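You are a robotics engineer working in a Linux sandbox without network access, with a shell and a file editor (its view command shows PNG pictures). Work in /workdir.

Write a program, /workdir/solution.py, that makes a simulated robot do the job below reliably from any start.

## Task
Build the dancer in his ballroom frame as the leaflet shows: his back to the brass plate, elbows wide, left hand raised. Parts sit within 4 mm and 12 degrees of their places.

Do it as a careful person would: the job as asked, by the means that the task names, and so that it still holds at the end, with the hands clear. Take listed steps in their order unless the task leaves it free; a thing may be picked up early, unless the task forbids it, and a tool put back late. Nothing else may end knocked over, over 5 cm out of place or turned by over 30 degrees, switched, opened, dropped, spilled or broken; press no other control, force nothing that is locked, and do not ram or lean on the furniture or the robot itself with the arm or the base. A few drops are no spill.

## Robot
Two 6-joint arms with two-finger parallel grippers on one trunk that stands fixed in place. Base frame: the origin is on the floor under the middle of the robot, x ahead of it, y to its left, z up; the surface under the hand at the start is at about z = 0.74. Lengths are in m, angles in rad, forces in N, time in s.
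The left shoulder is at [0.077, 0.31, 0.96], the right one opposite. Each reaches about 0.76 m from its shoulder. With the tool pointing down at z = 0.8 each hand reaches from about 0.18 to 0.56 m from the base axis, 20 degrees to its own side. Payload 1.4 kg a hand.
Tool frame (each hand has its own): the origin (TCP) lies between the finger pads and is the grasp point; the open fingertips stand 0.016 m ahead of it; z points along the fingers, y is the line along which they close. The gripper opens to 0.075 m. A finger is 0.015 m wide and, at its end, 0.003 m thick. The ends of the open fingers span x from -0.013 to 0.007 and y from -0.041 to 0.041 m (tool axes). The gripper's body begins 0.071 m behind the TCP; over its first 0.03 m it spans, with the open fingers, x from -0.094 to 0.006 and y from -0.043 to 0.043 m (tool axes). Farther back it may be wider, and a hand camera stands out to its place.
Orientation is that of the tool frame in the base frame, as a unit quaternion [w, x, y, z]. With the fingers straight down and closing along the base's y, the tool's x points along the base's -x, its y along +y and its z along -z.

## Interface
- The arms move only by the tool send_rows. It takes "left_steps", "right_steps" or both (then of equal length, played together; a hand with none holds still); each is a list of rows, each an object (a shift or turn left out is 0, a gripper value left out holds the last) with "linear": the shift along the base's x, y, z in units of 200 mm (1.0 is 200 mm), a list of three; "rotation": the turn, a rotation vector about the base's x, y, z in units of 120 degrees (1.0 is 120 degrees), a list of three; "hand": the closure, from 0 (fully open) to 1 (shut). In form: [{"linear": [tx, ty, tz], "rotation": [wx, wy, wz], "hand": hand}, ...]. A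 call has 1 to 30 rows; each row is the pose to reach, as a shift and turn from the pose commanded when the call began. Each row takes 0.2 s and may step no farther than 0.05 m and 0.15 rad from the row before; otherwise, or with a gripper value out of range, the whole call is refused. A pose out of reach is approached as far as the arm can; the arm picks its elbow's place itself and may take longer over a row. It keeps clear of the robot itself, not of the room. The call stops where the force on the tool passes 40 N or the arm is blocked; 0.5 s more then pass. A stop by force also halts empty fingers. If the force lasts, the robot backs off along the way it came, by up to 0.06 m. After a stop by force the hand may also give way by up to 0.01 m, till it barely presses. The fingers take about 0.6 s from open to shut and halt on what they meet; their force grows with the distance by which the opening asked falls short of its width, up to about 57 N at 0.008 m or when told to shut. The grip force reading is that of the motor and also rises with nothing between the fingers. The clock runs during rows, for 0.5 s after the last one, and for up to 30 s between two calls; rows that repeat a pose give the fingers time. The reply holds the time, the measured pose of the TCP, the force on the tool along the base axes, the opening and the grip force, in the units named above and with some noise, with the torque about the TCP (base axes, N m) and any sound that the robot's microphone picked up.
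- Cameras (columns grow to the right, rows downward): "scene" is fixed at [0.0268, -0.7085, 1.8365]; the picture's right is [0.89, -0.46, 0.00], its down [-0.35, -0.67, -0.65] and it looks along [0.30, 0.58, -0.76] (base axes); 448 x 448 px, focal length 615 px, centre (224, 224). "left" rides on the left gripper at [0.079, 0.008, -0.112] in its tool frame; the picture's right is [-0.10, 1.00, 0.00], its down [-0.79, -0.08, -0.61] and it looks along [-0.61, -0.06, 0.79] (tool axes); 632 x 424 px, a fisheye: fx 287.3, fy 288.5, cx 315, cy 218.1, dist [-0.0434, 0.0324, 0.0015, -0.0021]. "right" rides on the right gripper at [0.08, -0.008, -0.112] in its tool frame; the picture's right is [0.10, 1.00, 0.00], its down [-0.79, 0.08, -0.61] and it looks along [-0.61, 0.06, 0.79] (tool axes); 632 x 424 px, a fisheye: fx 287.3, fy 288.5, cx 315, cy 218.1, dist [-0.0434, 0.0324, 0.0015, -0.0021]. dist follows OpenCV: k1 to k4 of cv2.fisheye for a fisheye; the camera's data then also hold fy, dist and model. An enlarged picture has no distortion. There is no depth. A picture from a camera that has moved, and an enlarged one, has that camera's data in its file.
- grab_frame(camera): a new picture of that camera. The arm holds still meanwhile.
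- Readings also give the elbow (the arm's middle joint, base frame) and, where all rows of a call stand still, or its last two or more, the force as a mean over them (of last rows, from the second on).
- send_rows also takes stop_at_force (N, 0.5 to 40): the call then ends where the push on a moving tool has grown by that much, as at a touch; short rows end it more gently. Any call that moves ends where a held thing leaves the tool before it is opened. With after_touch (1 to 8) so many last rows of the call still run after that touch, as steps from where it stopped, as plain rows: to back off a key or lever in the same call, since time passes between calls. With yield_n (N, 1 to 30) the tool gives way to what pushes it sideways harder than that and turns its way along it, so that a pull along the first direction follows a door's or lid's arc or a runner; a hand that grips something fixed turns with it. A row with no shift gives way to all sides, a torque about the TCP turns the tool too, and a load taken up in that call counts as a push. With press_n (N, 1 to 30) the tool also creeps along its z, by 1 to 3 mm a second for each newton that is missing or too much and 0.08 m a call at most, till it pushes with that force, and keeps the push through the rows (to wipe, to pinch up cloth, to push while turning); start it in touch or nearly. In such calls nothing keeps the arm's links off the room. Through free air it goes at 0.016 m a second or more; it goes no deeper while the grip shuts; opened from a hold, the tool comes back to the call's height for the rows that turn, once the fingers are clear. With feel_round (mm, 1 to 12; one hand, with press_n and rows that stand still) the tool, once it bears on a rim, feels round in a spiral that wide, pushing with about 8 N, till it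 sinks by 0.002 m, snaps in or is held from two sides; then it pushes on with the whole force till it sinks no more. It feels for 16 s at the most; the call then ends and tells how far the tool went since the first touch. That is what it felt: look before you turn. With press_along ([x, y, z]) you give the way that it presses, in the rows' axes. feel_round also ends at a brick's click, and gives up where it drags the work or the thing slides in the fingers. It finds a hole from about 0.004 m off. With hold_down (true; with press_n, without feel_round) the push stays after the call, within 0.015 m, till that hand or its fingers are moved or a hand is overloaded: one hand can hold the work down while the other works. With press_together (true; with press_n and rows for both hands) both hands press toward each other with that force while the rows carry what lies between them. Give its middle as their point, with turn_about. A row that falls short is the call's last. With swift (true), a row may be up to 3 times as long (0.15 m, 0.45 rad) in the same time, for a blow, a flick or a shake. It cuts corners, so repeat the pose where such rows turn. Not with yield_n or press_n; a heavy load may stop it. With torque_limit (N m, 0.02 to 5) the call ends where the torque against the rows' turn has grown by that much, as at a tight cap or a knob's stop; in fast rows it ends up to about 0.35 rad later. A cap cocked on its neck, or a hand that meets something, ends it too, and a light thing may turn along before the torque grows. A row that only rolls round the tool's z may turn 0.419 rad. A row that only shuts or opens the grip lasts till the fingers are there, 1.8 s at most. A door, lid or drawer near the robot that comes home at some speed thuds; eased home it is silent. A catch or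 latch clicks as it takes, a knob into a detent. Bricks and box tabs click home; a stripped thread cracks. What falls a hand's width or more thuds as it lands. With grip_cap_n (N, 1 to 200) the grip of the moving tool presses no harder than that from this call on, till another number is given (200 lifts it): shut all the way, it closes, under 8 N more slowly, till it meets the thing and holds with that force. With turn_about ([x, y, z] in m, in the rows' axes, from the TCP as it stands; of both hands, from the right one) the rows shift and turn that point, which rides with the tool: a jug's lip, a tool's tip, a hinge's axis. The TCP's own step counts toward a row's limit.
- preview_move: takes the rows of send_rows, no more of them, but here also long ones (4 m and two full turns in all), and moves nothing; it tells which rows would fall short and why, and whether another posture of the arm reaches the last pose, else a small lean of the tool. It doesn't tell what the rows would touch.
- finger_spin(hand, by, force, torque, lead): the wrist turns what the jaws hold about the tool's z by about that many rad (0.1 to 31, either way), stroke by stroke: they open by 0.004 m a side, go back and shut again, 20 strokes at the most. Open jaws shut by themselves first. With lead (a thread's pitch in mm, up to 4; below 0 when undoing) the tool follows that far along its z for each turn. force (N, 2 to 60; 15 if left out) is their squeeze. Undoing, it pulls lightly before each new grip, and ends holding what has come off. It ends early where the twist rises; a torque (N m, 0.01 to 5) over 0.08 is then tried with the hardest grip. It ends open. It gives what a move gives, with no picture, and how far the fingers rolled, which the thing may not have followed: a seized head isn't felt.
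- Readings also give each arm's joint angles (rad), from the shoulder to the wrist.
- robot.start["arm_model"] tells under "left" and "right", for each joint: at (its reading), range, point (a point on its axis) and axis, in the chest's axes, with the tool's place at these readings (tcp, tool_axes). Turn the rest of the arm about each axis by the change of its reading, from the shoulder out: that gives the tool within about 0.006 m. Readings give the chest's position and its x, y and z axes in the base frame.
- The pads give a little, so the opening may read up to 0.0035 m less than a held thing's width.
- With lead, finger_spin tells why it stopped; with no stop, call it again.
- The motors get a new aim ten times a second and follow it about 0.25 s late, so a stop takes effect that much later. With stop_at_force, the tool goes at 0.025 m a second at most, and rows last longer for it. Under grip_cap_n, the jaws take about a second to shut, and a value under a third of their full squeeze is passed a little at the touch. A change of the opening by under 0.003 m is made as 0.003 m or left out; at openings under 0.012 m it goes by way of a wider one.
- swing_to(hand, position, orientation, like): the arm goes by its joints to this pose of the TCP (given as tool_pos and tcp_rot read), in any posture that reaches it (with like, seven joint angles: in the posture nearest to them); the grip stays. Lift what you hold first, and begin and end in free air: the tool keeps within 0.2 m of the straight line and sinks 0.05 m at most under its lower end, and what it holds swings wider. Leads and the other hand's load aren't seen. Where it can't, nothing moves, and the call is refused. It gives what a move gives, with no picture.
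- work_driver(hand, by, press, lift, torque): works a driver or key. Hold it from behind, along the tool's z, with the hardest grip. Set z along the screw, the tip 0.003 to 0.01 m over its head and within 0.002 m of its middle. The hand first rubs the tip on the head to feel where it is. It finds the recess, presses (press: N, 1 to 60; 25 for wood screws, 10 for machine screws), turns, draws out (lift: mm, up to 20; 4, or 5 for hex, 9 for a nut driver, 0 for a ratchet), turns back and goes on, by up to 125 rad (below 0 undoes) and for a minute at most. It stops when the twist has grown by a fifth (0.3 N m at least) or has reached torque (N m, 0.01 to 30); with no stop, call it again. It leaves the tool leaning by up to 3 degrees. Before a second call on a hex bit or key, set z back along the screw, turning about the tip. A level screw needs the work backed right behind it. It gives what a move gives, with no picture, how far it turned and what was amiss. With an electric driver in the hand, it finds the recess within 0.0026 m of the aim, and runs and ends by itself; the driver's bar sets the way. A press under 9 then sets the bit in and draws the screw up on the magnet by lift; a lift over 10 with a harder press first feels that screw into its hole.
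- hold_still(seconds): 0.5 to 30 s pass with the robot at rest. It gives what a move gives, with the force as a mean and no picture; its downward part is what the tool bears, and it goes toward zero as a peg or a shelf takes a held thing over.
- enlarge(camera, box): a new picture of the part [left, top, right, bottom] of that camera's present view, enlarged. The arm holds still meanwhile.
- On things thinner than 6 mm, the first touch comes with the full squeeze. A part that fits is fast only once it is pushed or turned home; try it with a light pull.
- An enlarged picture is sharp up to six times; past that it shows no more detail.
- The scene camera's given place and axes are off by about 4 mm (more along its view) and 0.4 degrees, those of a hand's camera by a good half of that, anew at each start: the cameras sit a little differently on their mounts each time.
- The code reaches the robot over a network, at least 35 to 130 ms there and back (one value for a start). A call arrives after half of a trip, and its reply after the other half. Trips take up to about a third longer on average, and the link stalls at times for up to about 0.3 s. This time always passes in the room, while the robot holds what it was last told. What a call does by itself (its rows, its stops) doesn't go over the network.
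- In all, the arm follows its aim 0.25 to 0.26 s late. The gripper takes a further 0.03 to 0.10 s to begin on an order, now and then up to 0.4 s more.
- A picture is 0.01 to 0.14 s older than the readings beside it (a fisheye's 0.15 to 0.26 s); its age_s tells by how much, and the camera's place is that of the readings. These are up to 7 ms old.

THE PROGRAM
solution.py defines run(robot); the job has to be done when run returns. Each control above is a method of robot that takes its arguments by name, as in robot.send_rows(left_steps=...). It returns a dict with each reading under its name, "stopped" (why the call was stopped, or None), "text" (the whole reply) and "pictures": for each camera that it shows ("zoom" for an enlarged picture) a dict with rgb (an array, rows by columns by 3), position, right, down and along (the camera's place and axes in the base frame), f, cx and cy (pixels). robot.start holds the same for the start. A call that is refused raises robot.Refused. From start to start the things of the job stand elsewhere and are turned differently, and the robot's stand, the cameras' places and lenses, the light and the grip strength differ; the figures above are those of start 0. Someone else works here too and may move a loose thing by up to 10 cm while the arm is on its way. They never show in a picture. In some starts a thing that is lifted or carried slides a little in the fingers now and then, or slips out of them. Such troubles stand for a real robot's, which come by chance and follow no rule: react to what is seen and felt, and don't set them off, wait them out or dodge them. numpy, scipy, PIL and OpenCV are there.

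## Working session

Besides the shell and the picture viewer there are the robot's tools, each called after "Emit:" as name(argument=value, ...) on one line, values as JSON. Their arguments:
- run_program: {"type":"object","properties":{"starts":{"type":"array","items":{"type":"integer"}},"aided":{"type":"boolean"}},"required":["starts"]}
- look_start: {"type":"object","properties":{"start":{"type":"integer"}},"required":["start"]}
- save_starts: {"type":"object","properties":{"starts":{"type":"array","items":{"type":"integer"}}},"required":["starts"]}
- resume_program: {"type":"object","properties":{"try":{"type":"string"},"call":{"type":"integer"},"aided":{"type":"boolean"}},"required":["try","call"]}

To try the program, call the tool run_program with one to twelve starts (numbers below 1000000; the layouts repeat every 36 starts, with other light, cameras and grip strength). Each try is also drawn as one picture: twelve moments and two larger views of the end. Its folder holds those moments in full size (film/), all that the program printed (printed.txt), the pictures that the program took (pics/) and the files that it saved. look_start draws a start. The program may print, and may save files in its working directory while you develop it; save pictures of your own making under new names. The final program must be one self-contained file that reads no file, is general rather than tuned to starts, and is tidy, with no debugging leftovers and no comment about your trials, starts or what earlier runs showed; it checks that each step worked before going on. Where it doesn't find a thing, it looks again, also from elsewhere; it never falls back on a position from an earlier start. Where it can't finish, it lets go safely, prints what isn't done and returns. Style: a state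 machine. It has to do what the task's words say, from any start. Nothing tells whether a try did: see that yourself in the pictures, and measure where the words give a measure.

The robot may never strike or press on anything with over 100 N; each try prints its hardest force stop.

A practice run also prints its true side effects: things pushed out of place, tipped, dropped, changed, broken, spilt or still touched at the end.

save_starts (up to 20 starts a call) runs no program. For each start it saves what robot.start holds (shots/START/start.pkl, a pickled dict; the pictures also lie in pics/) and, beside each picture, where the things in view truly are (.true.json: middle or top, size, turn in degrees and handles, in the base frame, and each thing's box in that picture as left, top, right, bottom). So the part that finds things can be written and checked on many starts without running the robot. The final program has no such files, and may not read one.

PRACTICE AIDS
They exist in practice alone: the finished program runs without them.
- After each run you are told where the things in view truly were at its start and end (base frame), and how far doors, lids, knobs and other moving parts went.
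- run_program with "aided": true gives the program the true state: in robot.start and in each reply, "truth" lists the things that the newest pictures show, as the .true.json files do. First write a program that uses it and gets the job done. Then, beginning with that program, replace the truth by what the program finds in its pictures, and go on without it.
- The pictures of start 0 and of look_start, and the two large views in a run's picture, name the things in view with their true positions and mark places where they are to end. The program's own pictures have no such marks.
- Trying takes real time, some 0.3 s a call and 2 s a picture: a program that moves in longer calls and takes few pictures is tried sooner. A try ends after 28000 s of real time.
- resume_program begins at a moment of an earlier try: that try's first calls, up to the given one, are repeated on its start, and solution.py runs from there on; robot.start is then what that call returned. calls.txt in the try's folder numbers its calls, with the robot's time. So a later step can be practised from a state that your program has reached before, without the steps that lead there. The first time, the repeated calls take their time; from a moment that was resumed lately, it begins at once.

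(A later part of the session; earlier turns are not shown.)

Emit:
run_program(starts=[0,1,2,3,4,5,6,7])

```text
start 0: the program ran to its end; ended at 3532 s after 1870 calls; force stops 0; side effects: none; picture: runs/033_start0/film.png
truly, at the start (base frame, m): figure plinth middle [0.384, 0.175, 0.822], turned -106.0 degrees; toy shoe middle [0.278, 0.451, 0.753], turned -116.0 degrees; toy shoe middle [0.339, 0.007, 0.755], turned -5.0 degrees; pelvis block middle [0.54, 0.38, 0.785], turned -90.0 degrees; chest block middle [0.54, -0.025, 0.795], turned -90.0 degrees; waist ring middle [0.368, 0.556, 0.751], turned 71.0 degrees; waist ring middle [0.277, -0.161, 0.751], turned -46.0 degrees; left scapula middle [0.44, 0.348, 0.754], turned -11.0 degrees; right scapula middle [0.457, -0.018, 0.775], turned -90.0 degrees; upper arm middle [0.388, 0.392, 0.757], turned 90.0 degrees; upper arm middle [0.388, -0.027, 0.757], turned -90.0 degrees; raised forearm middle [0.459, 0.464, 0.777], turned -169.0 degrees; level forearm middle [0.352, -0.214, 0.749], turned -6.0 degrees; raised hand middle [0.459, 0.541, 0.766], turned 88.0 degrees; level hand middle [0.422, -0.187, 0.758], turned 45.0 degrees; neck ring middle [0.377, 0.463, 0.753], turned -58.0 degrees
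truly, at the end (base frame, m): figure plinth middle [0.384, 0.175, 0.822], turned -106.0 degrees; toy shoe middle [0.394, 0.189, 0.765], turned -107.0 degrees; toy shoe middle [0.385, 0.158, 0.765], turned -106.0 degrees; pelvis block middle [0.377, 0.177, 0.927], turned 74.0 degrees; chest block middle [0.377, 0.177, 0.988], turned -107.0 degrees; waist ring middle [0.377, 0.177, 0.925], turned 74.0 degrees; waist ring middle [0.377, 0.177, 0.936], turned -106.0 degrees; left scapula middle [0.376, 0.202, 0.972], turned -107.0 degrees; right scapula middle [0.362, 0.157, 0.972], turned -106.0 degrees; upper arm middle [0.4, 0.23, 1.0], turned 58.0 degrees; upper arm middle [0.367, 0.12, 1.0], turned -92.0 degrees; raised forearm middle [0.418, 0.26, 1.029], turned 58.0 degrees; level forearm middle [0.39, 0.091, 0.997], turned -2.0 degrees; raised hand middle [0.426, 0.267, 1.067], turned 58.0 degrees; level hand middle [0.429, 0.09, 0.997], turned -2.0 degrees; neck ring middle [0.377, 0.463, 0.753], turned -58.0 degrees

start 1: the program ran to its end; ended at 3125 s after 1687 calls; force stops 0; side effects: none; picture: runs/033_start1/film.png
truly, at the start (base frame, m): figure plinth middle [0.325, 0.101, 0.822], turned -121.0 degrees; toy shoe middle [0.221, 0.32, 0.755], turned -90.0 degrees; toy shoe middle [0.208, -0.049, 0.755], turned -91.0 degrees; pelvis block middle [0.422, 0.29, 0.785], turned 79.0 degrees; chest block middle [0.528, -0.086, 0.764], turned -107.0 degrees; waist ring middle [0.214, 0.399, 0.753], turned 127.0 degrees; waist ring middle [0.205, -0.118, 0.753], turned -91.0 degrees; left scapula middle [0.296, 0.364, 0.754], turned -44.0 degrees; right scapula middle [0.343, -0.064, 0.775], turned -91.0 degrees; upper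 arm middle [0.328, 0.264, 0.749], turned 176.0 degrees; upper arm middle [0.274, -0.072, 0.757], turned -91.0 degrees; raised forearm middle [0.32, 0.532, 0.769], turned 171.0 degrees; level forearm middle [0.241, -0.269, 0.749], turned 104.0 degrees; raised hand middle [0.422, 0.363, 0.766], turned -17.0 degrees; level hand middle [0.369, -0.231, 0.758], turned 74.0 degrees; neck ring middle [0.287, 0.488, 0.753], turned -32.0 degrees
truly, at the end (base frame, m): figure plinth middle [0.328, 0.101, 0.822], turned -119.0 degrees; toy shoe middle [0.325, 0.084, 0.765], turned -119.0 degrees; toy shoe middle [0.341, 0.113, 0.765], turned -119.0 degrees; pelvis block middle [0.321, 0.104, 0.927], turned -119.0 degrees; chest block middle [0.321, 0.104, 0.988], turned -117.0 degrees; waist ring middle [0.321, 0.105, 0.936], turned -119.0 degrees; waist ring middle [0.322, 0.105, 0.925], turned -118.0 degrees; left scapula middle [0.325, 0.129, 0.972], turned -117.0 degrees; right scapula middle [0.303, 0.087, 0.972], turned -117.0 degrees; upper arm middle [0.354, 0.152, 1.0], turned 48.0 degrees; upper arm middle [0.302, 0.05, 1.0], turned -102.0 degrees; raised forearm middle [0.378, 0.178, 1.029], turned 48.0 degrees; level forearm middle [0.319, 0.017, 0.998], turned -12.0 degrees; raised hand middle [0.387, 0.183, 1.067], turned 50.0 degrees; level hand middle [0.357, 0.009, 0.998], turned -12.0 degrees; neck ring middle [0.322, 0.105, 1.015], turned -27.0 degrees

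start 2: the program ran to its end; ended at 2778 s after 1604 calls; force stops 0; side effects: none; picture: runs/033_start2/film.png
truly, at the start (base frame, m): figure plinth middle [0.409, 0.163, 0.822], turned -91.0 degrees; toy shoe middle [0.278, 0.34, 0.752], turned -20.0 degrees; toy shoe middle [0.322, 0.012, 0.755], turned 178.0 degrees; pelvis block middle [0.53, 0.365, 0.785], turned 162.0 degrees; chest block middle [0.558, -0.025, 0.795], turned 99.0 degrees; waist ring middle [0.32, 0.44, 0.753], turned -90.0 degrees; waist ring middle [0.269, -0.147, 0.75], turned -48.0 degrees; left scapula middle [0.423, 0.383, 0.754], turned -93.0 degrees; right scapula middle [0.504, 0.037, 0.759], turned 65.0 degrees; upper arm middle [0.428, 0.314, 0.749], turned -167.0 degrees; upper arm middle [0.388, -0.027, 0.757], turned -90.0 degrees; raised forearm middle [0.397, 0.574, 0.769], turned 14.0 degrees; level forearm middle [0.474, -0.213, 0.749], turned -107.0 degrees; raised hand middle [0.505, 0.43, 0.766], turned 167.0 degrees; level hand middle [0.373, -0.209, 0.751], turned -99.0 degrees; neck ring middle [0.344, 0.593, 0.745], turned -69.0 degrees
truly, at the end (base frame, m): figure plinth middle [0.409, 0.163, 0.822], turned -91.0 degrees; toy shoe middle [0.414, 0.146, 0.765], turned -91.0 degrees; toy shoe middle [0.415, 0.179, 0.765], turned -92.0 degrees; pelvis block middle [0.402, 0.163, 0.927], turned 89.0 degrees; chest block middle [0.402, 0.163, 0.988], turned 88.0 degrees; waist ring middle [0.402, 0.163, 0.925], turned -93.0 degrees; waist ring middle [0.402, 0.163, 0.936], turned 89.0 degrees; left scapula middle [0.41, 0.139, 0.972], turned 89.0 degrees; right scapula middle [0.411, 0.186, 0.972], turned 90.0 degrees; upper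 arm middle [0.396, 0.22, 1.0], turned 103.0 degrees; upper arm middle [0.393, 0.105, 1.0], turned -107.0 degrees; raised forearm middle [0.383, 0.072, 1.029], turned -108.0 degrees; level forearm middle [0.367, 0.243, 0.998], turned -166.0 degrees; raised hand middle [0.377, 0.065, 1.067], turned -109.0 degrees; level hand middle [0.328, 0.234, 0.998], turned -166.0 degrees; neck ring middle [0.402, 0.163, 1.015], turned -91.0 degrees

start 3: the program ran to its end; ended at 3428 s after 1875 calls; force stops 0; side effects: none; picture: runs/033_start3/film.png
truly, at the start (base frame, m): figure plinth middle [0.338, 0.177, 0.822], turned -12.0 degrees; toy shoe middle [0.204, 0.344, 0.755], turned 73.0 degrees; toy shoe middle [0.197, 0.005, 0.755], turned -115.0 degrees; pelvis block middle [0.492, 0.381, 0.782], turned -143.0 degrees; chest block middle [0.44, -0.01, 0.795], turned -88.0 degrees; waist ring middle [0.222, 0.439, 0.753], turned -90.0 degrees; waist ring middle [0.223, -0.069, 0.753], turned -88.0 degrees; left scapula middle [0.23, 0.246, 0.746], turned 163.0 degrees; right scapula middle [0.357, -0.006, 0.775], turned -88.0 degrees; upper arm middle [0.29, 0.391, 0.757], turned 90.0 degrees; upper arm middle [0.288, -0.019, 0.757], turned -88.0 degrees; raised forearm middle [0.351, 0.534, 0.777], turned 176.0 degrees; level forearm middle [0.326, -0.208, 0.749], turned -136.0 degrees; raised hand middle [0.383, 0.582, 0.758], turned 29.0 degrees; level hand middle [0.177, -0.121, 0.747], turned -97.0 degrees; neck ring middle [0.21, 0.586, 0.745], turned -58.0 degrees
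truly, at the end (base frame, m): figure plinth middle [0.338, 0.177, 0.822], turned -12.0 degrees; toy shoe middle [0.323, 0.186, 0.765], turned -12.0 degrees; toy shoe middle [0.356, 0.179, 0.765], turned -12.0 degrees; pelvis block middle [0.337, 0.17, 0.927], turned 168.0 degrees; chest block middle [0.337, 0.17, 0.988], turned 169.0 degrees; waist ring middle [0.337, 0.17, 0.925], turned 167.0 degrees; waist ring middle [0.337, 0.17, 0.936], turned -12.0 degrees; left scapula middle [0.361, 0.173, 0.972], turned 169.0 degrees; right scapula middle [0.315, 0.182, 0.972], turned 169.0 degrees; upper arm middle [0.392, 0.152, 1.0], turned -26.0 degrees; upper arm middle [0.279, 0.174, 1.0], turned -176.0 degrees; raised forearm middle [0.423, 0.136, 1.029], turned -27.0 degrees; level forearm middle [0.252, 0.148, 0.998], turned -86.0 degrees; raised hand middle [0.429, 0.129, 1.067], turned -29.0 degrees; level hand middle [0.254, 0.109, 0.999], turned -86.0 degrees; neck ring middle [0.21, 0.586, 0.745], turned -58.0 degrees

start 4: the program ran to its end; ended at 3204 s after 1779 calls; force stops 0; side effects: none; picture: runs/033_start4/film.png
truly, at the start (base frame, m): figure plinth middle [0.487, 0.175, 0.822], turned -151.0 degrees; toy shoe middle [0.62, 0.455, 0.755], turned -124.0 degrees; toy shoe middle [0.351, 0.014, 0.755], turned 157.0 degrees; pelvis block middle [0.576, 0.362, 0.785], turned 105.0 degrees; chest block middle [0.59, -0.025, 0.795], turned -90.0 degrees; waist ring middle [0.405, 0.588, 0.745], turned 40.0 degrees; waist ring middle [0.347, -0.061, 0.753], turned -33.0 degrees; left scapula middle [0.506, 0.376, 0.775], turned -90.0 degrees; right scapula middle [0.53, 0.033, 0.753], turned -51.0 degrees; upper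 arm middle [0.427, 0.35, 0.757], turned -80.0 degrees; upper arm middle [0.416, 0.0, 0.757], turned -70.0 degrees; raised forearm middle [0.418, 0.459, 0.777], turned 9.0 degrees; level forearm middle [0.508, -0.071, 0.757], turned 12.0 degrees; raised hand middle [0.508, 0.442, 0.766], turned 17.0 degrees; level hand middle [0.314, -0.211, 0.751], turned 0.0 degrees; neck ring middle [0.46, 0.456, 0.753], turned -85.0 degrees
truly, at the end (base frame, m): figure plinth middle [0.487, 0.175, 0.822], turned -151.0 degrees; toy shoe middle [0.475, 0.162, 0.765], turned -152.0 degrees; toy shoe middle [0.504, 0.178, 0.765], turned -151.0 degrees; pelvis block middle [0.483, 0.182, 0.927], turned 29.0 degrees; chest block middle [0.483, 0.182, 0.988], turned -151.0 degrees; waist ring middle [0.483, 0.182, 0.925], turned 28.0 degrees; waist ring middle [0.483, 0.182, 0.936], turned 30.0 degrees; left scapula middle [0.499, 0.2, 0.972], turned -151.0 degrees; right scapula middle [0.458, 0.178, 0.972], turned -151.0 degrees; upper arm middle [0.436, 0.148, 1.0], turned -136.0 degrees; upper arm middle [0.537, 0.203, 1.0], turned 14.0 degrees; raised forearm middle [0.571, 0.212, 1.029], turned 14.0 degrees; level forearm middle [0.432, 0.111, 0.998], turned -46.0 degrees; raised hand middle [0.581, 0.211, 1.067], turned 15.0 degrees; level hand middle [0.459, 0.082, 0.998], turned -46.0 degrees; neck ring middle [0.483, 0.182, 1.015], turned -61.0 degrees

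start 5: the program ran to its end; ended at 3195 s after 1763 calls; force stops 0; side effects: fig board1 on the floor; picture: runs/033_start5/film.png
truly, at the start (base frame, m): figure plinth middle [0.37, 0.184, 0.822], turned 84.0 degrees; toy shoe middle [0.312, 0.332, 0.754], turned 52.0 degrees; toy shoe middle [0.321, -0.005, 0.755], turned -90.0 degrees; pelvis block middle [0.54, 0.38, 0.785], turned -90.0 degrees; chest block middle [0.529, -0.013, 0.795], turned -112.0 degrees; waist ring middle [0.32, 0.458, 0.753], turned -118.0 degrees; waist ring middle [0.28, -0.058, 0.752], turned -111.0 degrees; left scapula middle [0.456, 0.378, 0.775], turned -90.0 degrees; right scapula middle [0.457, -0.017, 0.775], turned -90.0 degrees; upper arm middle [0.388, 0.393, 0.757], turned 90.0 degrees; upper arm middle [0.388, -0.027, 0.757], turned -90.0 degrees; raised forearm middle [0.317, 0.587, 0.769], turned 103.0 degrees; level forearm middle [0.398, -0.186, 0.757], turned -97.0 degrees; raised hand middle [0.388, 0.57, 0.758], turned -60.0 degrees; level hand middle [0.32, -0.155, 0.766], turned 0.0 degrees; neck ring middle [0.426, 0.435, 0.753], turned -10.0 degrees
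truly, at the end (base frame, m): figure plinth middle [0.37, 0.184, 0.822], turned 84.0 degrees; toy shoe middle [0.363, 0.168, 0.765], turned 84.0 degrees; toy shoe middle [0.366, 0.201, 0.765], turned 84.0 degrees; pelvis block middle [0.378, 0.184, 0.927], turned -96.0 degrees; chest block middle [0.378, 0.184, 0.988], turned 82.0 degrees; waist ring middle [0.377, 0.183, 0.925], turned -96.0 degrees; waist ring middle [0.378, 0.183, 0.936], turned 84.0 degrees; left scapula middle [0.382, 0.159, 0.972], turned 82.0 degrees; right scapula middle [0.389, 0.205, 0.972], turned 80.0 degrees; upper arm middle [0.379, 0.241, 1.0], turned 97.0 degrees; upper arm middle [0.362, 0.128, 1.0], turned -113.0 degrees; raised forearm middle [0.348, 0.096, 1.029], turned -114.0 degrees; level forearm middle [0.352, 0.267, 0.998], turned -173.0 degrees; raised hand middle [0.342, 0.088, 1.067], turned -116.0 degrees; level hand middle [0.313, 0.262, 0.999], turned -173.0 degrees; neck ring middle [0.426, 0.435, 0.753], turned -10.0 degrees

start 6: the program ran to its end; ended at 1398 s after 935 calls; force stops 0; side effects: none; picture: runs/033_start6/film.png
truly, at the start (base frame, m): figure plinth middle [0.276, 0.115, 0.822], turned -20.0 degrees; toy shoe middle [0.221, 0.32, 0.755], turned -90.0 degrees; toy shoe middle [0.226, -0.029, 0.755], turned 71.0 degrees; pelvis block middle [0.467, 0.408, 0.785], turned 114.0 degrees; chest block middle [0.422, -0.055, 0.795], turned -67.0 degrees; waist ring middle [0.278, 0.492, 0.753], turned -8.0 degrees; waist ring middle [0.432, -0.266, 0.745], turned -179.0 degrees; left scapula middle [0.357, 0.328, 0.775], turned -90.0 degrees; right scapula middle [0.357, -0.068, 0.775], turned -90.0 degrees; upper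 arm middle [0.274, 0.248, 0.749], turned -52.0 degrees; upper arm middle [0.301, -0.08, 0.757], turned -111.0 degrees; raised forearm middle [0.216, 0.544, 0.769], turned 7.0 degrees; level forearm middle [0.313, -0.268, 0.749], turned -166.0 degrees; raised hand middle [0.289, 0.375, 0.766], turned 106.0 degrees; level hand middle [0.231, -0.188, 0.762], turned -70.0 degrees; neck ring middle [0.367, 0.394, 0.753], turned -48.0 degrees
truly, at the end (base frame, m): figure plinth middle [0.233, 0.048, 0.842], turned 135.0 degrees; toy shoe middle [0.253, 0.022, 0.792], turned 132.0 degrees; pelvis block middle [0.467, 0.408, 0.785], turned 114.0 degrees; chest block middle [0.291, -0.067, 0.797], turned 23.0 degrees; waist ring middle [0.278, 0.492, 0.753], turned -8.0 degrees; waist ring middle [0.432, -0.266, 0.745], turned -179.0 degrees; left scapula middle [0.357, 0.328, 0.775], turned -90.0 degrees; right scapula middle [0.268, -0.096, 0.775], turned -82.0 degrees; upper arm middle [0.276, 0.249, 0.749], turned -51.0 degrees; raised forearm middle [0.216, 0.544, 0.769], turned 7.0 degrees; level forearm middle [0.313, -0.268, 0.749], turned -166.0 degrees; raised hand middle [0.289, 0.375, 0.766], turned 106.0 degrees; neck ring middle [0.367, 0.394, 0.753], turned -48.0 degrees; toy head middle [0.504, -0.247, 0.761], turned 65.0 degrees; shin piece middle [0.348, 0.559, 0.769], turned 60.0 degrees; thigh piece middle [0.43, 0.551, 0.77], turned -2.0 degrees

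start 7: the program ran to its end; ended at 3187 s after 1681 calls; force stops 0; side effects: none; picture: runs/033_start7/film.png
truly, at the start (base frame, m): figure plinth middle [0.464, 0.082, 0.822], turned -81.0 degrees; toy shoe middle [0.323, 0.273, 0.755], turned -90.0 degrees; toy shoe middle [0.321, -0.105, 0.755], turned -90.0 degrees; pelvis block middle [0.538, 0.271, 0.785], turned 53.0 degrees; chest block middle [0.54, -0.125, 0.795], turned -90.0 degrees; waist ring middle [0.3, 0.423, 0.753], turned 26.0 degrees; waist ring middle [0.29, -0.315, 0.745], turned -178.0 degrees; left scapula middle [0.459, 0.282, 0.775], turned -90.0 degrees; right scapula middle [0.457, -0.118, 0.775], turned -90.0 degrees; upper arm middle [0.389, 0.213, 0.749], turned 164.0 degrees; upper arm middle [0.393, -0.068, 0.755], turned 51.0 degrees; raised forearm middle [0.428, 0.417, 0.777], turned 28.0 degrees; level forearm middle [0.522, -0.229, 0.757], turned -68.0 degrees; raised hand middle [0.517, 0.48, 0.758], turned 44.0 degrees; level hand middle [0.429, -0.24, 0.759], turned 94.0 degrees; neck ring middle [0.388, 0.455, 0.75], turned 104.0 degrees
truly, at the end (base frame, m): figure plinth middle [0.464, 0.083, 0.822], turned -81.0 degrees; toy shoe middle [0.472, 0.067, 0.765], turned -81.0 degrees; toy shoe middle [0.467, 0.1, 0.765], turned -81.0 degrees; pelvis block middle [0.457, 0.081, 0.927], turned -81.0 degrees; chest block middle [0.457, 0.081, 0.988], turned -80.0 degrees; waist ring middle [0.457, 0.081, 0.925], turned -82.0 degrees; waist ring middle [0.457, 0.081, 0.936], turned -82.0 degrees; left scapula middle [0.445, 0.103, 0.972], turned -78.0 degrees; right scapula middle [0.453, 0.057, 0.972], turned -81.0 degrees; upper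 arm middle [0.455, 0.139, 1.0], turned 85.0 degrees; upper arm middle [0.474, 0.026, 1.0], turned -65.0 degrees; raised forearm middle [0.458, 0.174, 1.029], turned 85.0 degrees; level forearm middle [0.507, 0.01, 0.998], turned 25.0 degrees; raised hand middle [0.462, 0.184, 1.067], turned 85.0 degrees; level hand middle [0.543, 0.026, 0.998], turned 25.0 degrees; neck ring middle [0.457, 0.081, 1.015], turned -80.0 degrees
```

```bash
cd /workdir; python dev/sm.py 033 | cut -c1-330
```

```text
== 033_start0
  left shoe        @ 136/ 522s seek@136 Ls4 >C1r24  OK(dz0.0 z17.0 yaw-0)
  right shoe       @ 358/1087s Lt8 put_down@382 Ls2 Ls2 >C1r24  OK(dz0.6 z17.6 yaw-0)
  left shin        @ 465/1514s Ls0 >C0r2 f10  OK(dz-0.2 z30.5 yaw0)
  right shin       @ 548/1855s Rs0 >C0r2 f2 pp OK(dz-0.1 z30.6 yaw-0)
  left thigh       @ 618/2158s Ls0 >C0r2  OK(dz-0.3 z89.8 yaw0)
  right thigh      @ 674/2368s Rs0 >C0r2 f1  OK(dz-0.0 z90.1 yaw-0)
  pelvis           @ 744/2617s Ls0 >C0r2  OK(dz0.4 z149.9 yaw0)
  lower waist ring @ 800/2780s Ls2 >C0r2  OK(dz-0.1 z180.3 yaw1)
  upper waist ring @ 858/2975s Ls4 {866 send_rows None ["left hand out of reach, approached as far as t} {867 send_rows None ["left hand out of reach, approached as far as t} {868 send_rows None ["left hand out of reach, approached as far as t} {869 send_rows None ["left hand out of reach, approached as far as t} {875 send_rows 
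  chest            @1069/3540s Rs0 «None» recover@1077 Rs0 >C0r2  OK(dz-0.4 z200.6 yaw0)
  left scapula     @1142/3834s Lt8 put_down@1173 Rs3 >C1r15 f2  OK(dz-0.3 z242.8 yaw0)
  right scapula    @1248/4169s Rs1 >C1r15 f1 tamp@1311 tamp@1345  OK(dz0.3 z243.6 yaw0)
  left upper arm   @1377/4553s Ls1 >C0r2  OK(dz0.1 z251.3 yaw-0)
  right upper arm  @1449/4804s Rs2 >C0r2  OK(dz1.3 z252.5 yaw0)
  raised forearm   @1515/4987s Ls0 >C1r2  OK(dz-0.0 z258.7 yaw0)
  level forearm    @1586/5379s Rt6 put_down@1607 Ls1 >C0r2  OK(dz0.3 z259.8 yaw0)
  raised hand      @1688/5940s Ls1 >C0r2  OK(dz0.4 z307.8 yaw0)
  level hand       @1767/6388s Rt6 put_down@1788 Ls1 >C0r2  OK(dz1.1 z254.9 yaw-0) END real=6746 cpu=416 mem=454
== 033_start1
  left shoe        @ 143/ 509s Ls4 >C1r24  OK(dz-0.2 z16.8 yaw-1)
  right shoe       @ 205/ 740s Ls6 >C2r24 pppppp{281 send_rows stopped in row 5 (left hand): the held thing left the} «the held thing left the tool; the commanded pose is now the measured o» recover@281  OK(dz-0.6 z16.4 yaw-0)
  left shin        @ 289/1034s Ls0 >C0r2  OK(dz-0.1 z30.6 yaw0)
  right shin       @ 350/1268s Rs0 >C0r2 f8  OK(dz-0.2 z30.5 yaw0)
  left thigh       @ 421/1617s Rs0 >C0r2 f7  OK(dz-0.2 z89.9 yaw-0)
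  right thigh      @ 493/1936s Ls0 >C0r2  OK(dz0.1 z90.2 yaw-0)
  pelvis           @ 551/2178s Ls0 >C0r2 f1  OK(dz-0.1 z149.4 yaw0)
  lower waist ring @ 607/2370s Ls3 «the fingers missed the part» recover@626 Rs4 {642 send_rows None ["right hand out of reach, approached as far as } {643 send_rows None ["right hand out of reach, approached as far as } {644 send_rows None ["right hand out of reach, approached as far as } {645 send_rows None ["right hand out of
  upper waist ring @ 711/2660s Ls3 «the part is not where it was» recover@722 seek@725 Ls3 >C0r2  OK(dz-0.1 z190.9 yaw-1)
  chest            @ 818/2965s Rt5 put_down@846 Ls0 Ls0 >C0r2  OK(dz-0.2 z200.9 yaw-1)
  left scapula     @ 939/3351s Lt7 put_down@960 Rs2 >C1r15  OK(dz-0.1 z243.3 yaw0)
  right scapula    @1033/3614s Rs1 >C1r15  OK(dz0.1 z243.1 yaw-0)
  left upper arm   @1091/3814s Ls2 >C0r2  OK(dz-0.0 z252.2 yaw0)
  right upper arm  @1144/3981s Rs2 >C0r2  OK(dz0.2 z251.6 yaw0)
  raised forearm   @1199/4158s Ls0 >C0r2 f1  OK(dz-0.2 z259.5 yaw0)
  level forearm    @1253/4340s Rs2 >C0r2  OK(dz0.4 z260.3 yaw0)
  raised hand      @1310/4510s Ls4 >C0r2 f22  OK(dz0.2 z308.0 yaw0)
  level hand       @1399/4946s Rt6 >C1r2 «the part or its peg is not where it should be» recover@1441 put_down@1453 Ls1 >C0r2  OK(dz1.0 z256.3 yaw0)
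  neck ring        @1526/5554s Ls2 >C0r2  OK(dz-0.3 z269.3 yaw0)
  head             @1582/5837s Rt4 put_down@1606 Ls0 >C0r2  OK(dz-0.6 z279.2 yaw1)review@1676 finish@1685 «The dancer is built.»  END real=6311 cpu=382 mem=426
== 033_start2
  left shoe        @ 149/ 525s Ls4 >C1r24  OK(dz1.2 z18.2 yaw-0)
  right shoe       @ 207/ 759s Ls6 «the part is not where it was» recover@218 seek@221 Ls3 >C2r24  OK(dz0.8 z17.8 yaw0)
  left shin        @ 313/1061s Ls0 >C0r2 f3  OK(dz0.0 z30.7 yaw0)
  right shin       @ 387/1327s Rs0 >C0r2 f1  OK(dz-0.1 z30.6 yaw0)
  left thigh       @ 461/1699s Ls0 >C0r2 f1  OK(dz-0.4 z89.7 yaw0)
  right thigh      @ 526/1957s Rs0 Rs0 >C0r2  OK(dz-0.1 z90.0 yaw0)
  pelvis           @ 594/2231s Ls0 >C0r2  OK(dz-0.4 z149.1 yaw-0)
  lower waist ring @ 647/2410s Ls3 >C0r2  OK(dz-0.3 z179.7 yaw-1)
  upper waist ring @ 703/2619s Ls3 >C0r2  OK(dz-0.3 z190.4 yaw-0)
  chest            @ 761/2793s Ls0 >C0r2  OK(dz-0.0 z201.0 yaw-0)
  left scapula     @ 816/2974s La6 offer@838 Rs3 >C0r8  OK(dz-0.1 z242.8 yaw0)
  right scapula    @ 897/3267s Ra7 offer@918 Ls5 >C2r8  OK(dz-0.4 z243.2 yaw1)
  left upper arm   @ 976/3545s Ls3 >C1r7  OK(dz-0.1 z250.9 yaw-0)
  right upper arm  @1036/3719s Ls3 >C0r2  OK(dz0.1 z251.8 yaw-0)
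  raised forearm   @1090/3895s Ls0 >C0r2  OK(dz-0.1 z259.0 yaw-0)
  level forearm    @1143/4081s Rt6 put_down@1164 Ls1 >C0r2  OK(dz0.3 z260.3 yaw0)
  raised hand      @1229/4346s Ls6 >C1r2 f1  OK(dz0.0 z308.2 yaw0)
  level hand       @1286/4530s Rs2 >C1r2 f1 {1341 heard: thud} «the part does not sit on its seat» recover@1361 seek@1363 La5 offer@1424 Rs3 >C0r2  OK(dz0.9 z256.2 yaw-1)
  neck ring        @1483/5082s Ls2 >C0r9  OK(dz-0.2 z269.1 yaw-0)
  head             @1539/5347s Ls0 >C0r2  OK(dz-0.6 z279.1 yaw-0)review@1593 finish@1602 «The dancer is built.»  END real=5695 cpu=344 mem=449
== 033_start3
  left shoe        @ 146/ 520s Ls3 >C1r13  OK(dz-0.7 z16.3 yaw-0)
  right shoe       @ 206/ 758s Ls3 >C1r13  OK(dz-0.4 z16.6 yaw0)
  left shin        @ 268/ 995s Ls0 >C0r2  OK(dz-0.2 z30.5 yaw0)
  right shin       @ 328/1227s Ls0 >C0r2 p OK(dz-0.2 z30.5 yaw0)
  left thigh       @ 391/1562s Ls0 >C0r2  OK(dz-0.2 z89.9 yaw0)
  right thigh      @ 448/1852s Ls0 >C0r2  OK(dz-0.1 z90.0 yaw-0)
  pelvis           @ 511/2105s Ls0 >C0r2  OK(dz-0.4 z149.1 yaw-0)
  lower waist ring @ 566/2317s Ls3 >C0r2  OK(dz-0.2 z179.6 yaw-0)
  upper waist ring @ 627/2558s Ls3 >C0r2  OK(dz-0.0 z190.6 yaw-1)
  chest            @ 683/2728s Ls2 >C0r2 >C0r2  OK(dz-0.4 z200.7 yaw-0)
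  left scapula     @ 754/2961s Lt25 {765 send_rows None ["left hand out of reach, approached as far as t} {766 send_rows None ["left hand out of reach, approached as far as t} {767 send_rows None ["left hand out of reach, approached as far as t} {768 send_rows None ["left hand out of reach, approached as far as t} {772 send_rows
  right scapula    @1138/4004s La11 offer@1160 Rs7 >C1r15 tamp@1229 tamp@1255  OK(dz-0.1 z242.7 yaw0)
  left upper arm   @1282/4477s Ls1 >C0r2  OK(dz-0.0 z251.0 yaw-0)
  right upper arm  @1337/4647s Ls4 «the fingers missed the part» recover@1357 Lt5 «the part is not where it was» recover@1371 seek@1373 Ls4 >C0r2  OK(dz0.0 z251.9 yaw-0)
  raised forearm   @1470/5009s Lt4 put_down@1490 Ls0 >C0r2  OK(dz-0.2 z259.4 yaw-1)
  level forearm    @1555/5315s Rs1 >C1r2  OK(dz0.5 z260.0 yaw-0)
  raised hand      @1609/5603s Ls7 «no way is known to bring the part to its peg» recover@1626 «no way is known to bring the part to its peg» recover@1632 «no way is known to bring the part to its peg» recover@1639 set_aside@1644 put_down@1644 La8 offer@1677 Rs4 >C0r2  OK(dz0.3 z308.0 yaw-1)
  level hand       @1735/6283s Ra9 offer@1755 {1758 send_rows stopped in row 6 (right hand): the held thing left t} {1758 heard: thud} «the held thing left the tool; the commanded pose is now the measured o» recover@1758 seek@1760 La7 offer@1816 Rs3 >C0r2  OK(dz1.1 z256.3 yaw0) END real=6707 cpu=574 mem=439
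== 033_start4
  left shoe        @ 148/ 532s Ls8 «the fingers missed the part» recover@169 Ls8 «the part is not where it was» recover@181 seek@183 Ls12 >C7r81 f1  OK(dz-0.5 z16.5 yaw0)
  right shoe       @ 280/ 969s Ls9 «the fingers missed the part» recover@301 Ls8 «the part is not where it was» recover@313 seek@316 Ls33 >C6r70 f11  OK(dz-0.2 z16.8 yaw-1)
  left shin        @ 438/1546s Ls0 >C0r2 f2  OK(dz0.2 z30.9 yaw-0)
  right shin       @ 504/1844s Rs2 >C0r2 f7 pppppp OK(dz0.4 z31.1 yaw0)
  left thigh       @ 592/2184s Ls0 >C0r2 f2  OK(dz-0.2 z89.9 yaw0)
  right thigh      @ 656/2399s Rs0 >C0r2 f4 ppp OK(dz-0.2 z89.9 yaw0)
  pelvis           @ 735/2667s Ls0 >C0r2  OK(dz-0.0 z149.5 yaw0)
  lower waist ring @ 793/2820s Ls2 >C0r2 f1  OK(dz-0.2 z178.8 yaw-1)
  upper waist ring @ 852/3005s Ls2 >C0r9  OK(dz-0.3 z189.6 yaw-1)
  chest            @ 915/3199s Ls0 >C0r2  OK(dz-0.5 z200.0 yaw-0)
  left scapula     @ 977/3423s La10 offer@998 Rt9 put_down@1023 Ls2 >C0r8  OK(dz0.1 z242.4 yaw-0)
  right scapula    @1092/3792s La6 offer@1115 Rs3 >C0r8  OK(dz-0.3 z242.6 yaw-1)
  left upper arm   @1178/4073s Ls2 >C0r2  OK(dz-0.0 z250.9 yaw-0)
  right upper arm  @1237/4246s Ls2 >C0r2  OK(dz0.1 z251.4 yaw0)
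  raised forearm   @1291/4432s Ls0 >C0r2  OK(dz-0.2 z258.7 yaw0)
  level forearm    @1347/4592s La5 Rs3 >C0r2 f1  OK(dz0.3 z259.8 yaw-0)
  raised hand      @1424/4824s La14 offer@1447 Ra9 offer@1472 Ls4 >C0r2 f1  OK(dz0.2 z308.1 yaw-1)
  level hand       @1531/5129s Rt5 put_down@1552 Ls1 >C0r2  OK(dz1.0 z256.1 yaw-1)
  neck ring        @1617/5524s Ls3 >C0r9  OK(dz-0.4 z269.0 yaw-0)
  head             @1671/5804s Rt4 put_down@1692 Ls0 >C0r2 f1  OK(dz-0.9 z278.8 yaw-0)review@1768 finish@1777 «The dancer is built.»  END real=6302 cpu=483 mem=430
== 033_start5
  left shoe        @ 144/ 565s Ls5 «the plinth has moved» recover@148 Ls5 >C1r13 «the plinth has moved» recover@183 >C1r2 f1 pppppp OK(dz-0.5 z16.5 yaw0)
  right shoe       @ 239/1002s Lt11 put_down@263 Ls7 >C2r24  OK(dz0.7 z17.7 yaw-1)
  left shin        @ 334/1378s Rs0 >C0r2  OK(dz0.2 z30.9 yaw0)
  right shin       @ 404/1718s Ls0 >C1r2  OK(dz0.1 z30.8 yaw0)
  left thigh       @ 472/1997s Ls0 >C0r2  OK(dz-0.2 z89.9 yaw0)
  right thigh      @ 530/2237s Ls0 >C0r2 p OK(dz0.0 z90.1 yaw0)
  pelvis           @ 595/2480s Ls0 >C0r2  OK(dz0.1 z149.6 yaw1)
  lower waist ring @ 649/2656s Ls2 >C0r2  OK(dz-0.2 z180.3 yaw-0)
  upper waist ring @ 707/2858s Ls4 >C0r2  OK(dz-0.2 z191.2 yaw-1)
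  chest            @ 765/3044s La4 offer@787 Rs2 >C0r2  OK(dz-0.2 z201.6 yaw-0)
  left scapula     @ 857/3414s Ls2 >C1r15  OK(dz-0.1 z243.8 yaw-0)
  right scapula    @ 913/3603s Lt7 put_down@935 Rs2 >C1r15 f2  OK(dz-0.2 z243.3 yaw0)
  left upper arm   @1008/3901s Ls3 «the part is not where it was» recover@1020 seek@1022 Rs2 >C0r2 f1  OK(dz0.1 z251.2 yaw-0)
  right upper arm  @1123/4213s Ls2 >C1r2  OK(dz0.0 z252.4 yaw0)
  raised forearm   @1176/4393s Ls0 >C0r2  OK(dz-0.2 z259.4 yaw1)
  level forearm    @1237/4609s La5 offer@1260 Rs2 >C0r2  OK(dz0.4 z260.1 yaw-0)
  raised hand      @1319/4860s Ls1 >C0r2  OK(dz0.3 z308.7 yaw0)
  level hand       @1373/5017s Ls5 >C1r2 «the part or its peg is not where it should be» recover@1410 «the part is not to be seen in the fingers» recover@1421 {1425 heard: thud} «the part is not to be seen in the fingers» recover@1429 set_aside@1434 put_down@1434 Ls1 «the part is not where it was» recover@1456 review@1459 seek@1
== 033_start6
  left shoe        @ 141/ 511s Ls3 «the plinth has moved» recover@145 Ls3 >C1r13 tamp@213 «the plinth has moved» recover@217 «the part does not sit on its seat» recover@226 Ls3 «None» recover@245 set_aside@251 put_down@251 «None» recover@252 offer@259 «None» recover@261 set_aside@266 put_down@266 {269 send_rows stopped in row 30
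== 033_start7
  left shoe        @ 148/ 566s Rt12 put_down@170 Ls6 >C2r13 f3  OK(dz-0.3 z16.7 yaw-1)
  right shoe       @ 252/ 975s Lt12 put_down@274 Rs6 >C2r13 f1  OK(dz-0.4 z16.6 yaw0)
  left shin        @ 362/1423s Rs0 >C0r2 f1 pppppp OK(dz-0.2 z30.5 yaw-0)
  right shin       @ 440/1810s Ls1 >C0r2  OK(dz-0.2 z30.5 yaw-0)
  left thigh       @ 514/2147s Ls0 >C0r2 f2  OK(dz-0.2 z89.9 yaw-0)
  right thigh      @ 576/2392s Rs0 >C0r2 f1 p OK(dz-0.2 z89.9 yaw1)
  pelvis           @ 649/2646s Ls0 >C0r2 f1  OK(dz-0.2 z149.3 yaw-0)
  lower waist ring @ 710/2832s Ls4 >C0r2  OK(dz-0.2 z178.8 yaw-1)
  upper waist ring @ 768/3063s Ra6 offer@789 Ls3 >C0r9 f1  OK(dz-0.3 z189.5 yaw-1)
  chest            @ 854/3389s Rs0 >C0r2  OK(dz-0.3 z199.7 yaw0)
  left scapula     @ 916/3621s Ls2 >C1r8 f1  OK(dz0.0 z242.2 yaw3)
  right scapula    @ 978/3841s Rs2 >C0r8 f5 tamp@1057 tamp@1085  OK(dz0.2 z242.7 yaw-1)
  left upper arm   @1115/4278s Ls2 >C0r2  OK(dz0.3 z250.3 yaw0)
  right upper arm  @1168/4470s Ls2 >C0r2  OK(dz0.1 z250.5 yaw-0)
  raised forearm   @1231/4681s Ls0 >C0r2  OK(dz-0.2 z258.3 yaw0)
  level forearm    @1285/4854s Ra6 offer@1306 Ls4 Ra11 Ls6 >C3r2  OK(dz0.2 z258.8 yaw-0)
  raised hand      @1405/5299s Ls1 >C0r2  OK(dz0.3 z308.1 yaw0)
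  level hand       @1466/5674s Ra7 offer@1487 Ls5 >C0r2  OK(dz1.1 z255.2 yaw-0)
  neck ring        @1553/6094s Ls2 >C0r2  OK(dz-0.4 z268.6 yaw-0)
  head             @1616/6389s Ls0 >C0r2  OK(dz-0.7 z278.9 yaw0)review@1672  END real=6605 cpu=398 mem=415
```

```bash
cd /workdir; sed -n '/CHOOSE/,$p' runs/033_start6/log.txt | cut -c1-210 | head -120
```

```text
[141 t=138 real=489 cpu=68 mem=371] CHOOSE left shoe 
[141 t=138 real=511 cpu=75 mem=371] APPROACH left shoe left seat c3.0 w21 rel13
   anchor left 0.64 0.64 [0.2 1.7]
left shoe: the plinth has moved
[145 t=173 real=543 cpu=76 mem=428] RECOVER left shoe 
[147 t=181 real=550 cpu=76 mem=428] CHOOSE left shoe 
[147 t=181 real=559 cpu=83 mem=428] APPROACH left shoe left seat c3.0 w21 rel13
   anchor left 0.65 0.65 [-0. -0.]
   anchor right 0.40 0.51 [32.3  8.7]
   examine 2 shoe 0.85/97 0.86/97 0.51/41 0.52/39 0.63/63 5 best 0.85 moved [-0.8  0.2 -0.3  3.6 -3.6  1. ]
[157 t=204 real=590 cpu=86 mem=428] TAKE left shoe 
   width 21.0 19.5 miss [-0.5 -0.2 -0.6  1.2 -2.9  0. ]
[164 t=219 real=611 cpu=86 mem=428] GAUGE left shoe 
   examine 2 shoe 0.89/81 0.89/81 0.54/36 0.56/33 0.71/63 5 best 0.89 moved [-0.1 -0.   0.  -1.3  2.7  1.1]
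[167 t=220 real=616 cpu=86 mem=428] DECIDE left shoe 
[167 t=220 real=616 cpu=86 mem=428] CARRY left shoe left seat c0.6 w20 rel13
   anchor right 0.44 0.41 [-6.5 -4.4]
   peg 2 shoe:0.75 plinth:0.61 finger:0.53 finger:0.64 off [  0.7   0.1 163.    2.3  -1.1   5.3] hold [ 0.4  0.1 -1.4 -3.8 -0.7  3.3]
[177 t=240 real=659 cpu=88 mem=429] ALIGN left shoe 
   glided [ -0.7   0.1 155.5   2.5   5.6  -0. ]
   peg 2 shoe:0.75 plinth:0.56 finger:0.52 finger:0.68 off [ -0.6  -0.2 155.7  -0.2   4.5  -0.4] hold [ 0.4  0.1 -1.2 -2.8 -2.   1.9]
   glided [  0.4   0.6 150.8   3.    2.3   0.1]
   peg 2 shoe:0.73 plinth:0.57 finger:0.51 finger:0.65 off [  0.5   0.7 150.5   3.1   2.   -0.2] hold [ 0.5  0.1 -1.4 -3.2 -2.3  1.5]
[185 t=251 real=680 cpu=89 mem=429] THREAD left shoe 
   tap [-0.2  0.2 -6.7  1.4  3.6  4.2]
   peg 2 shoe:0.76 plinth:0.54 finger:0.55 finger:0.66 off [ -0.2  -0.1 139.3  15.7   4.6   3.9] hold [ 0.5  0.2 -2.1 -2.7 12.6  2.4]
[189 t=257 real=692 cpu=89 mem=429] LOWER left shoe 
   light 20.2 9.7
   lowered [  0.   -0.3 120.4   1.5   2.8   2.3]
   lowered [ -0.1  -0.2 102.2   2.2  -0.4  -0. ]
   lowered [ 0.3  0.2 83.6  1.6  2.8  2.4]
   lowered [ 0.4 -0.  65.7  2.1 -0.1  2.9]
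   lowered [ 0.5  0.  47.4  1.7  2.7  2.4]
   lowered [ 1.   0.  29.9  1.2 -2.   0.4]
   lowered [ 1.4  0.8 13.   1.4 -4.   6.4]
   examine 1 shoe 0.77/63 0.78/70 0.78/69 0.78/65 0.73/74 0.72/75 7 best 0.72 moved [ -0.3   2.3   7.3 227.3 -22.  -38.8]
   before letting go [  0.6   2.6  18.1 240.2 -22.2 -37.3]
[202 t=296 real=743 cpu=89 mem=429] VERIFY left shoe 
   examine 1 shoe 0.55/38 0.75/81 0.77/84 0.76/84 4 best 0.75 moved [  1.    1.2   8.2  59.4 -65.4  20.2]
   verify True [  1.1   1.2   8.9  51.  -61.1  20.8]
[204 t=297 real=746 cpu=90 mem=429] VERIFY left shoe 
   anchor left 0.47 0.57 [-19.6   2.7]
   anchor right 0.31 0.32 [7.8 6. ]
   examine 2 shoe 0.18/-11 0.19/-9 0.18/-11 0.80/54 0.81/54 0.80/56 54 best 0.80 moved [ -0.2   0.3  11.  -22.4   8.5  -2.2]
   verify True [ -0.5   1.   10.9 -20.1   6.9  -2.8]
[213 t=312 real=770 cpu=93 mem=430] TAMP left shoe 
   anchor left 0.38 0.49 [-20.3   5.3]
left shoe: the plinth has moved
[217 t=321 real=781 cpu=96 mem=430] RECOVER left shoe 
[218 t=325 real=784 cpu=96 mem=430] VERIFY left shoe 
   anchor left 0.50 0.52 [-2.3 -6.6]
   anchor right 0.57 0.63 [-18.6 -10.6]
   examine 2 shoe 0.09/-30 0.10/-26 0.32/2 0.35/7 0.39/14 0.46/27 54 best 0.46 moved [ -4.9  -2.2  15.4 -54.8  16.  -24.3]
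   verify True [ -5.   -3.3  16.2 -58.1  25.4 -36.3]
left shoe: the part does not sit on its seat
[226 t=336 real=811 cpu=100 mem=430] RECOVER left shoe 
[228 t=350 real=823 cpu=101 mem=430] CHOOSE left shoe 
[228 t=350 real=830 cpu=107 mem=430] APPROACH left shoe left seat c3.1 w21 rel13
   anchor left 0.50 0.61 [15.7 -0. ]
   examine 2 shoe 0.17/-30 0.74/57 0.46/29 0.44/1 0.55/35 5 best 0.74 moved [   3.8    1.8   -1.3 -104.2  -50.3   34.2]
[238 t=372 real=862 cpu=109 mem=430] TAKE left shoe 
   width 21.0 19.7 miss [-0.7  0.1 -0.4  0.1 -4.3  3. ]
left shoe: the left arm stopped short: None
[245 t=390 real=891 cpu=109 mem=430] RECOVER left shoe 
   anchor right 0.42 0.41 [ 4.7 -5.2]
[251 t=404 real=921 cpu=111 mem=430] SET_ASIDE left shoe 
[251 t=404 real=926 cpu=114 mem=430] PUT_DOWN left shoe left table c0.0 w21 rel3
left shoe: the left arm stopped short: None
[252 t=412 real=938 cpu=114 mem=430] RECOVER left shoe 
   anchor right 0.47 0.52 [0. 0.]
[257 t=422 real=959 cpu=115 mem=430] GAUGE left shoe 
   examine 2 shoe 0.56/17 0.57/15 0.68/25 0.68/18 0.56/17 5 best 0.68 moved [   -0.1    26.4    -2.     79.3   454.5 -3071.8]
[259 t=422 real=963 cpu=116 mem=430] DECIDE left shoe 
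[259 t=422 real=969 cpu=122 mem=430] OFFER left shoe left air c14.5 w21 rel0
left shoe: the left arm stopped short: None
[261 t=437 real=989 cpu=122 mem=430] RECOVER left shoe 
   anchor right 0.59 0.61 [ 4.  -5.8]
[266 t=446 real=1003 cpu=123 mem=430] SET_ASIDE left shoe 
[266 t=446 real=1004 cpu=124 mem=430] PUT_DOWN left shoe left table c0.0 w21 rel3
   !! 269 send_rows stopped in row 30 (left hand): the arm was blocked (hand on something outside); the commanded pose is now the measured one []
left shoe: the left arm stopped short: stopped in row 30 (left hand): the arm was blocked (hand on something outside); the commanded pose is now the measured one
[269 t=464 real=1027 cpu=125 mem=430] RECOVER left shoe 
   anchor right 0.56 0.57 [-4.3 -5.5]
[273 t=470 real=1042 cpu=126 mem=430] SET_ASIDE left shoe 
[273 t=470 real=1042 cpu=127 mem=430] PUT_DOWN left shoe left table c0.0 w21 rel3
left shoe: the left arm stopped short: None
[275 t=480 real=1063 cpu=127 mem=430] RECOVER left shoe 
   anchor right 0.54 0.55 [ 1.9 -6.7]
[279 t=487 real=1079 cpu=129 mem=430] GAUGE left shoe 
   examine 2 shoe 0.47/22 0.51/21 0.45/19 0.45/17 0.54/23 0.50/20 41 best 0.57 moved [  -2.4   -2.3    5.1 -102.3  161.3  -50.7]
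[281 t=487 real=1085 cpu=130 mem=430] DECIDE left shoe 
[281 t=487 real=1090 cpu=134 mem=430] CARRY left shoe left seat c5.5 w21 rel24
   !! 283 send_rows stopped in row 9 (left hand): the held thing left the tool; the commanded pose is now the measured one []
left shoe: the left arm stopped short: stopped in row 9 (left hand): the held thing left the tool; the commanded pose is now the measured one
[283 t=501 real=1112 cpu=135 mem=430] RECOVER left shoe 
[286 t=512 real=1124 cpu=135 mem=430] CHOOSE left shoe 
[286 t=512 real=1124 cpu=135 mem=430] SEEK left shoe 
   anchor left 0.36 0.41 [12.5 21.8]
   anchor left 0.60 0.63 [9.1 2.4]
   anchor left 0.46 0.50 [21.9 -1. ]
   anchor left 0.49 0.24 [17.1  3.1]
   anchor left 0.54 0.56 [20.2 -1.3]
   anchor right 0.21 0.09 [70.4 19.1]
   anchor right 0.40 0.45 [ 39.1 -11.8]
   anchor right 0.48 0.15 [ 56.8 -11. ]
   anchor right 0.06 0.29 [68.6 26. ]
   anchor right 0.07 0.21 [15.   7.2]
   anchor right 0.39 0.20 [67.5 16.1]
   anchor right 0.47 0.51 [20.  -3.1]
   anchor right 0.43 0.23 [51.9  4.1]
   anchor right 0.51 0.51 [17.  -5.3]
   gone chest [413.2 -46.8 796.7]
   gone upper arm [293.8 -72.5 759.7]
   gone level forearm [ 306.3 -259.8  751.2]
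   gone waist ring [ 425.  -258.   746.7]
   gone right scapula [349.2 -59.9 775.9]
   gone head [ 496.4 -237.5  759.3]
   gone level hand [ 224.4 -181.1  762. ]
   gone thigh [ 300.1 -175.2  779.9]
   gone shoe [217.6 -22.1 756.3]
```

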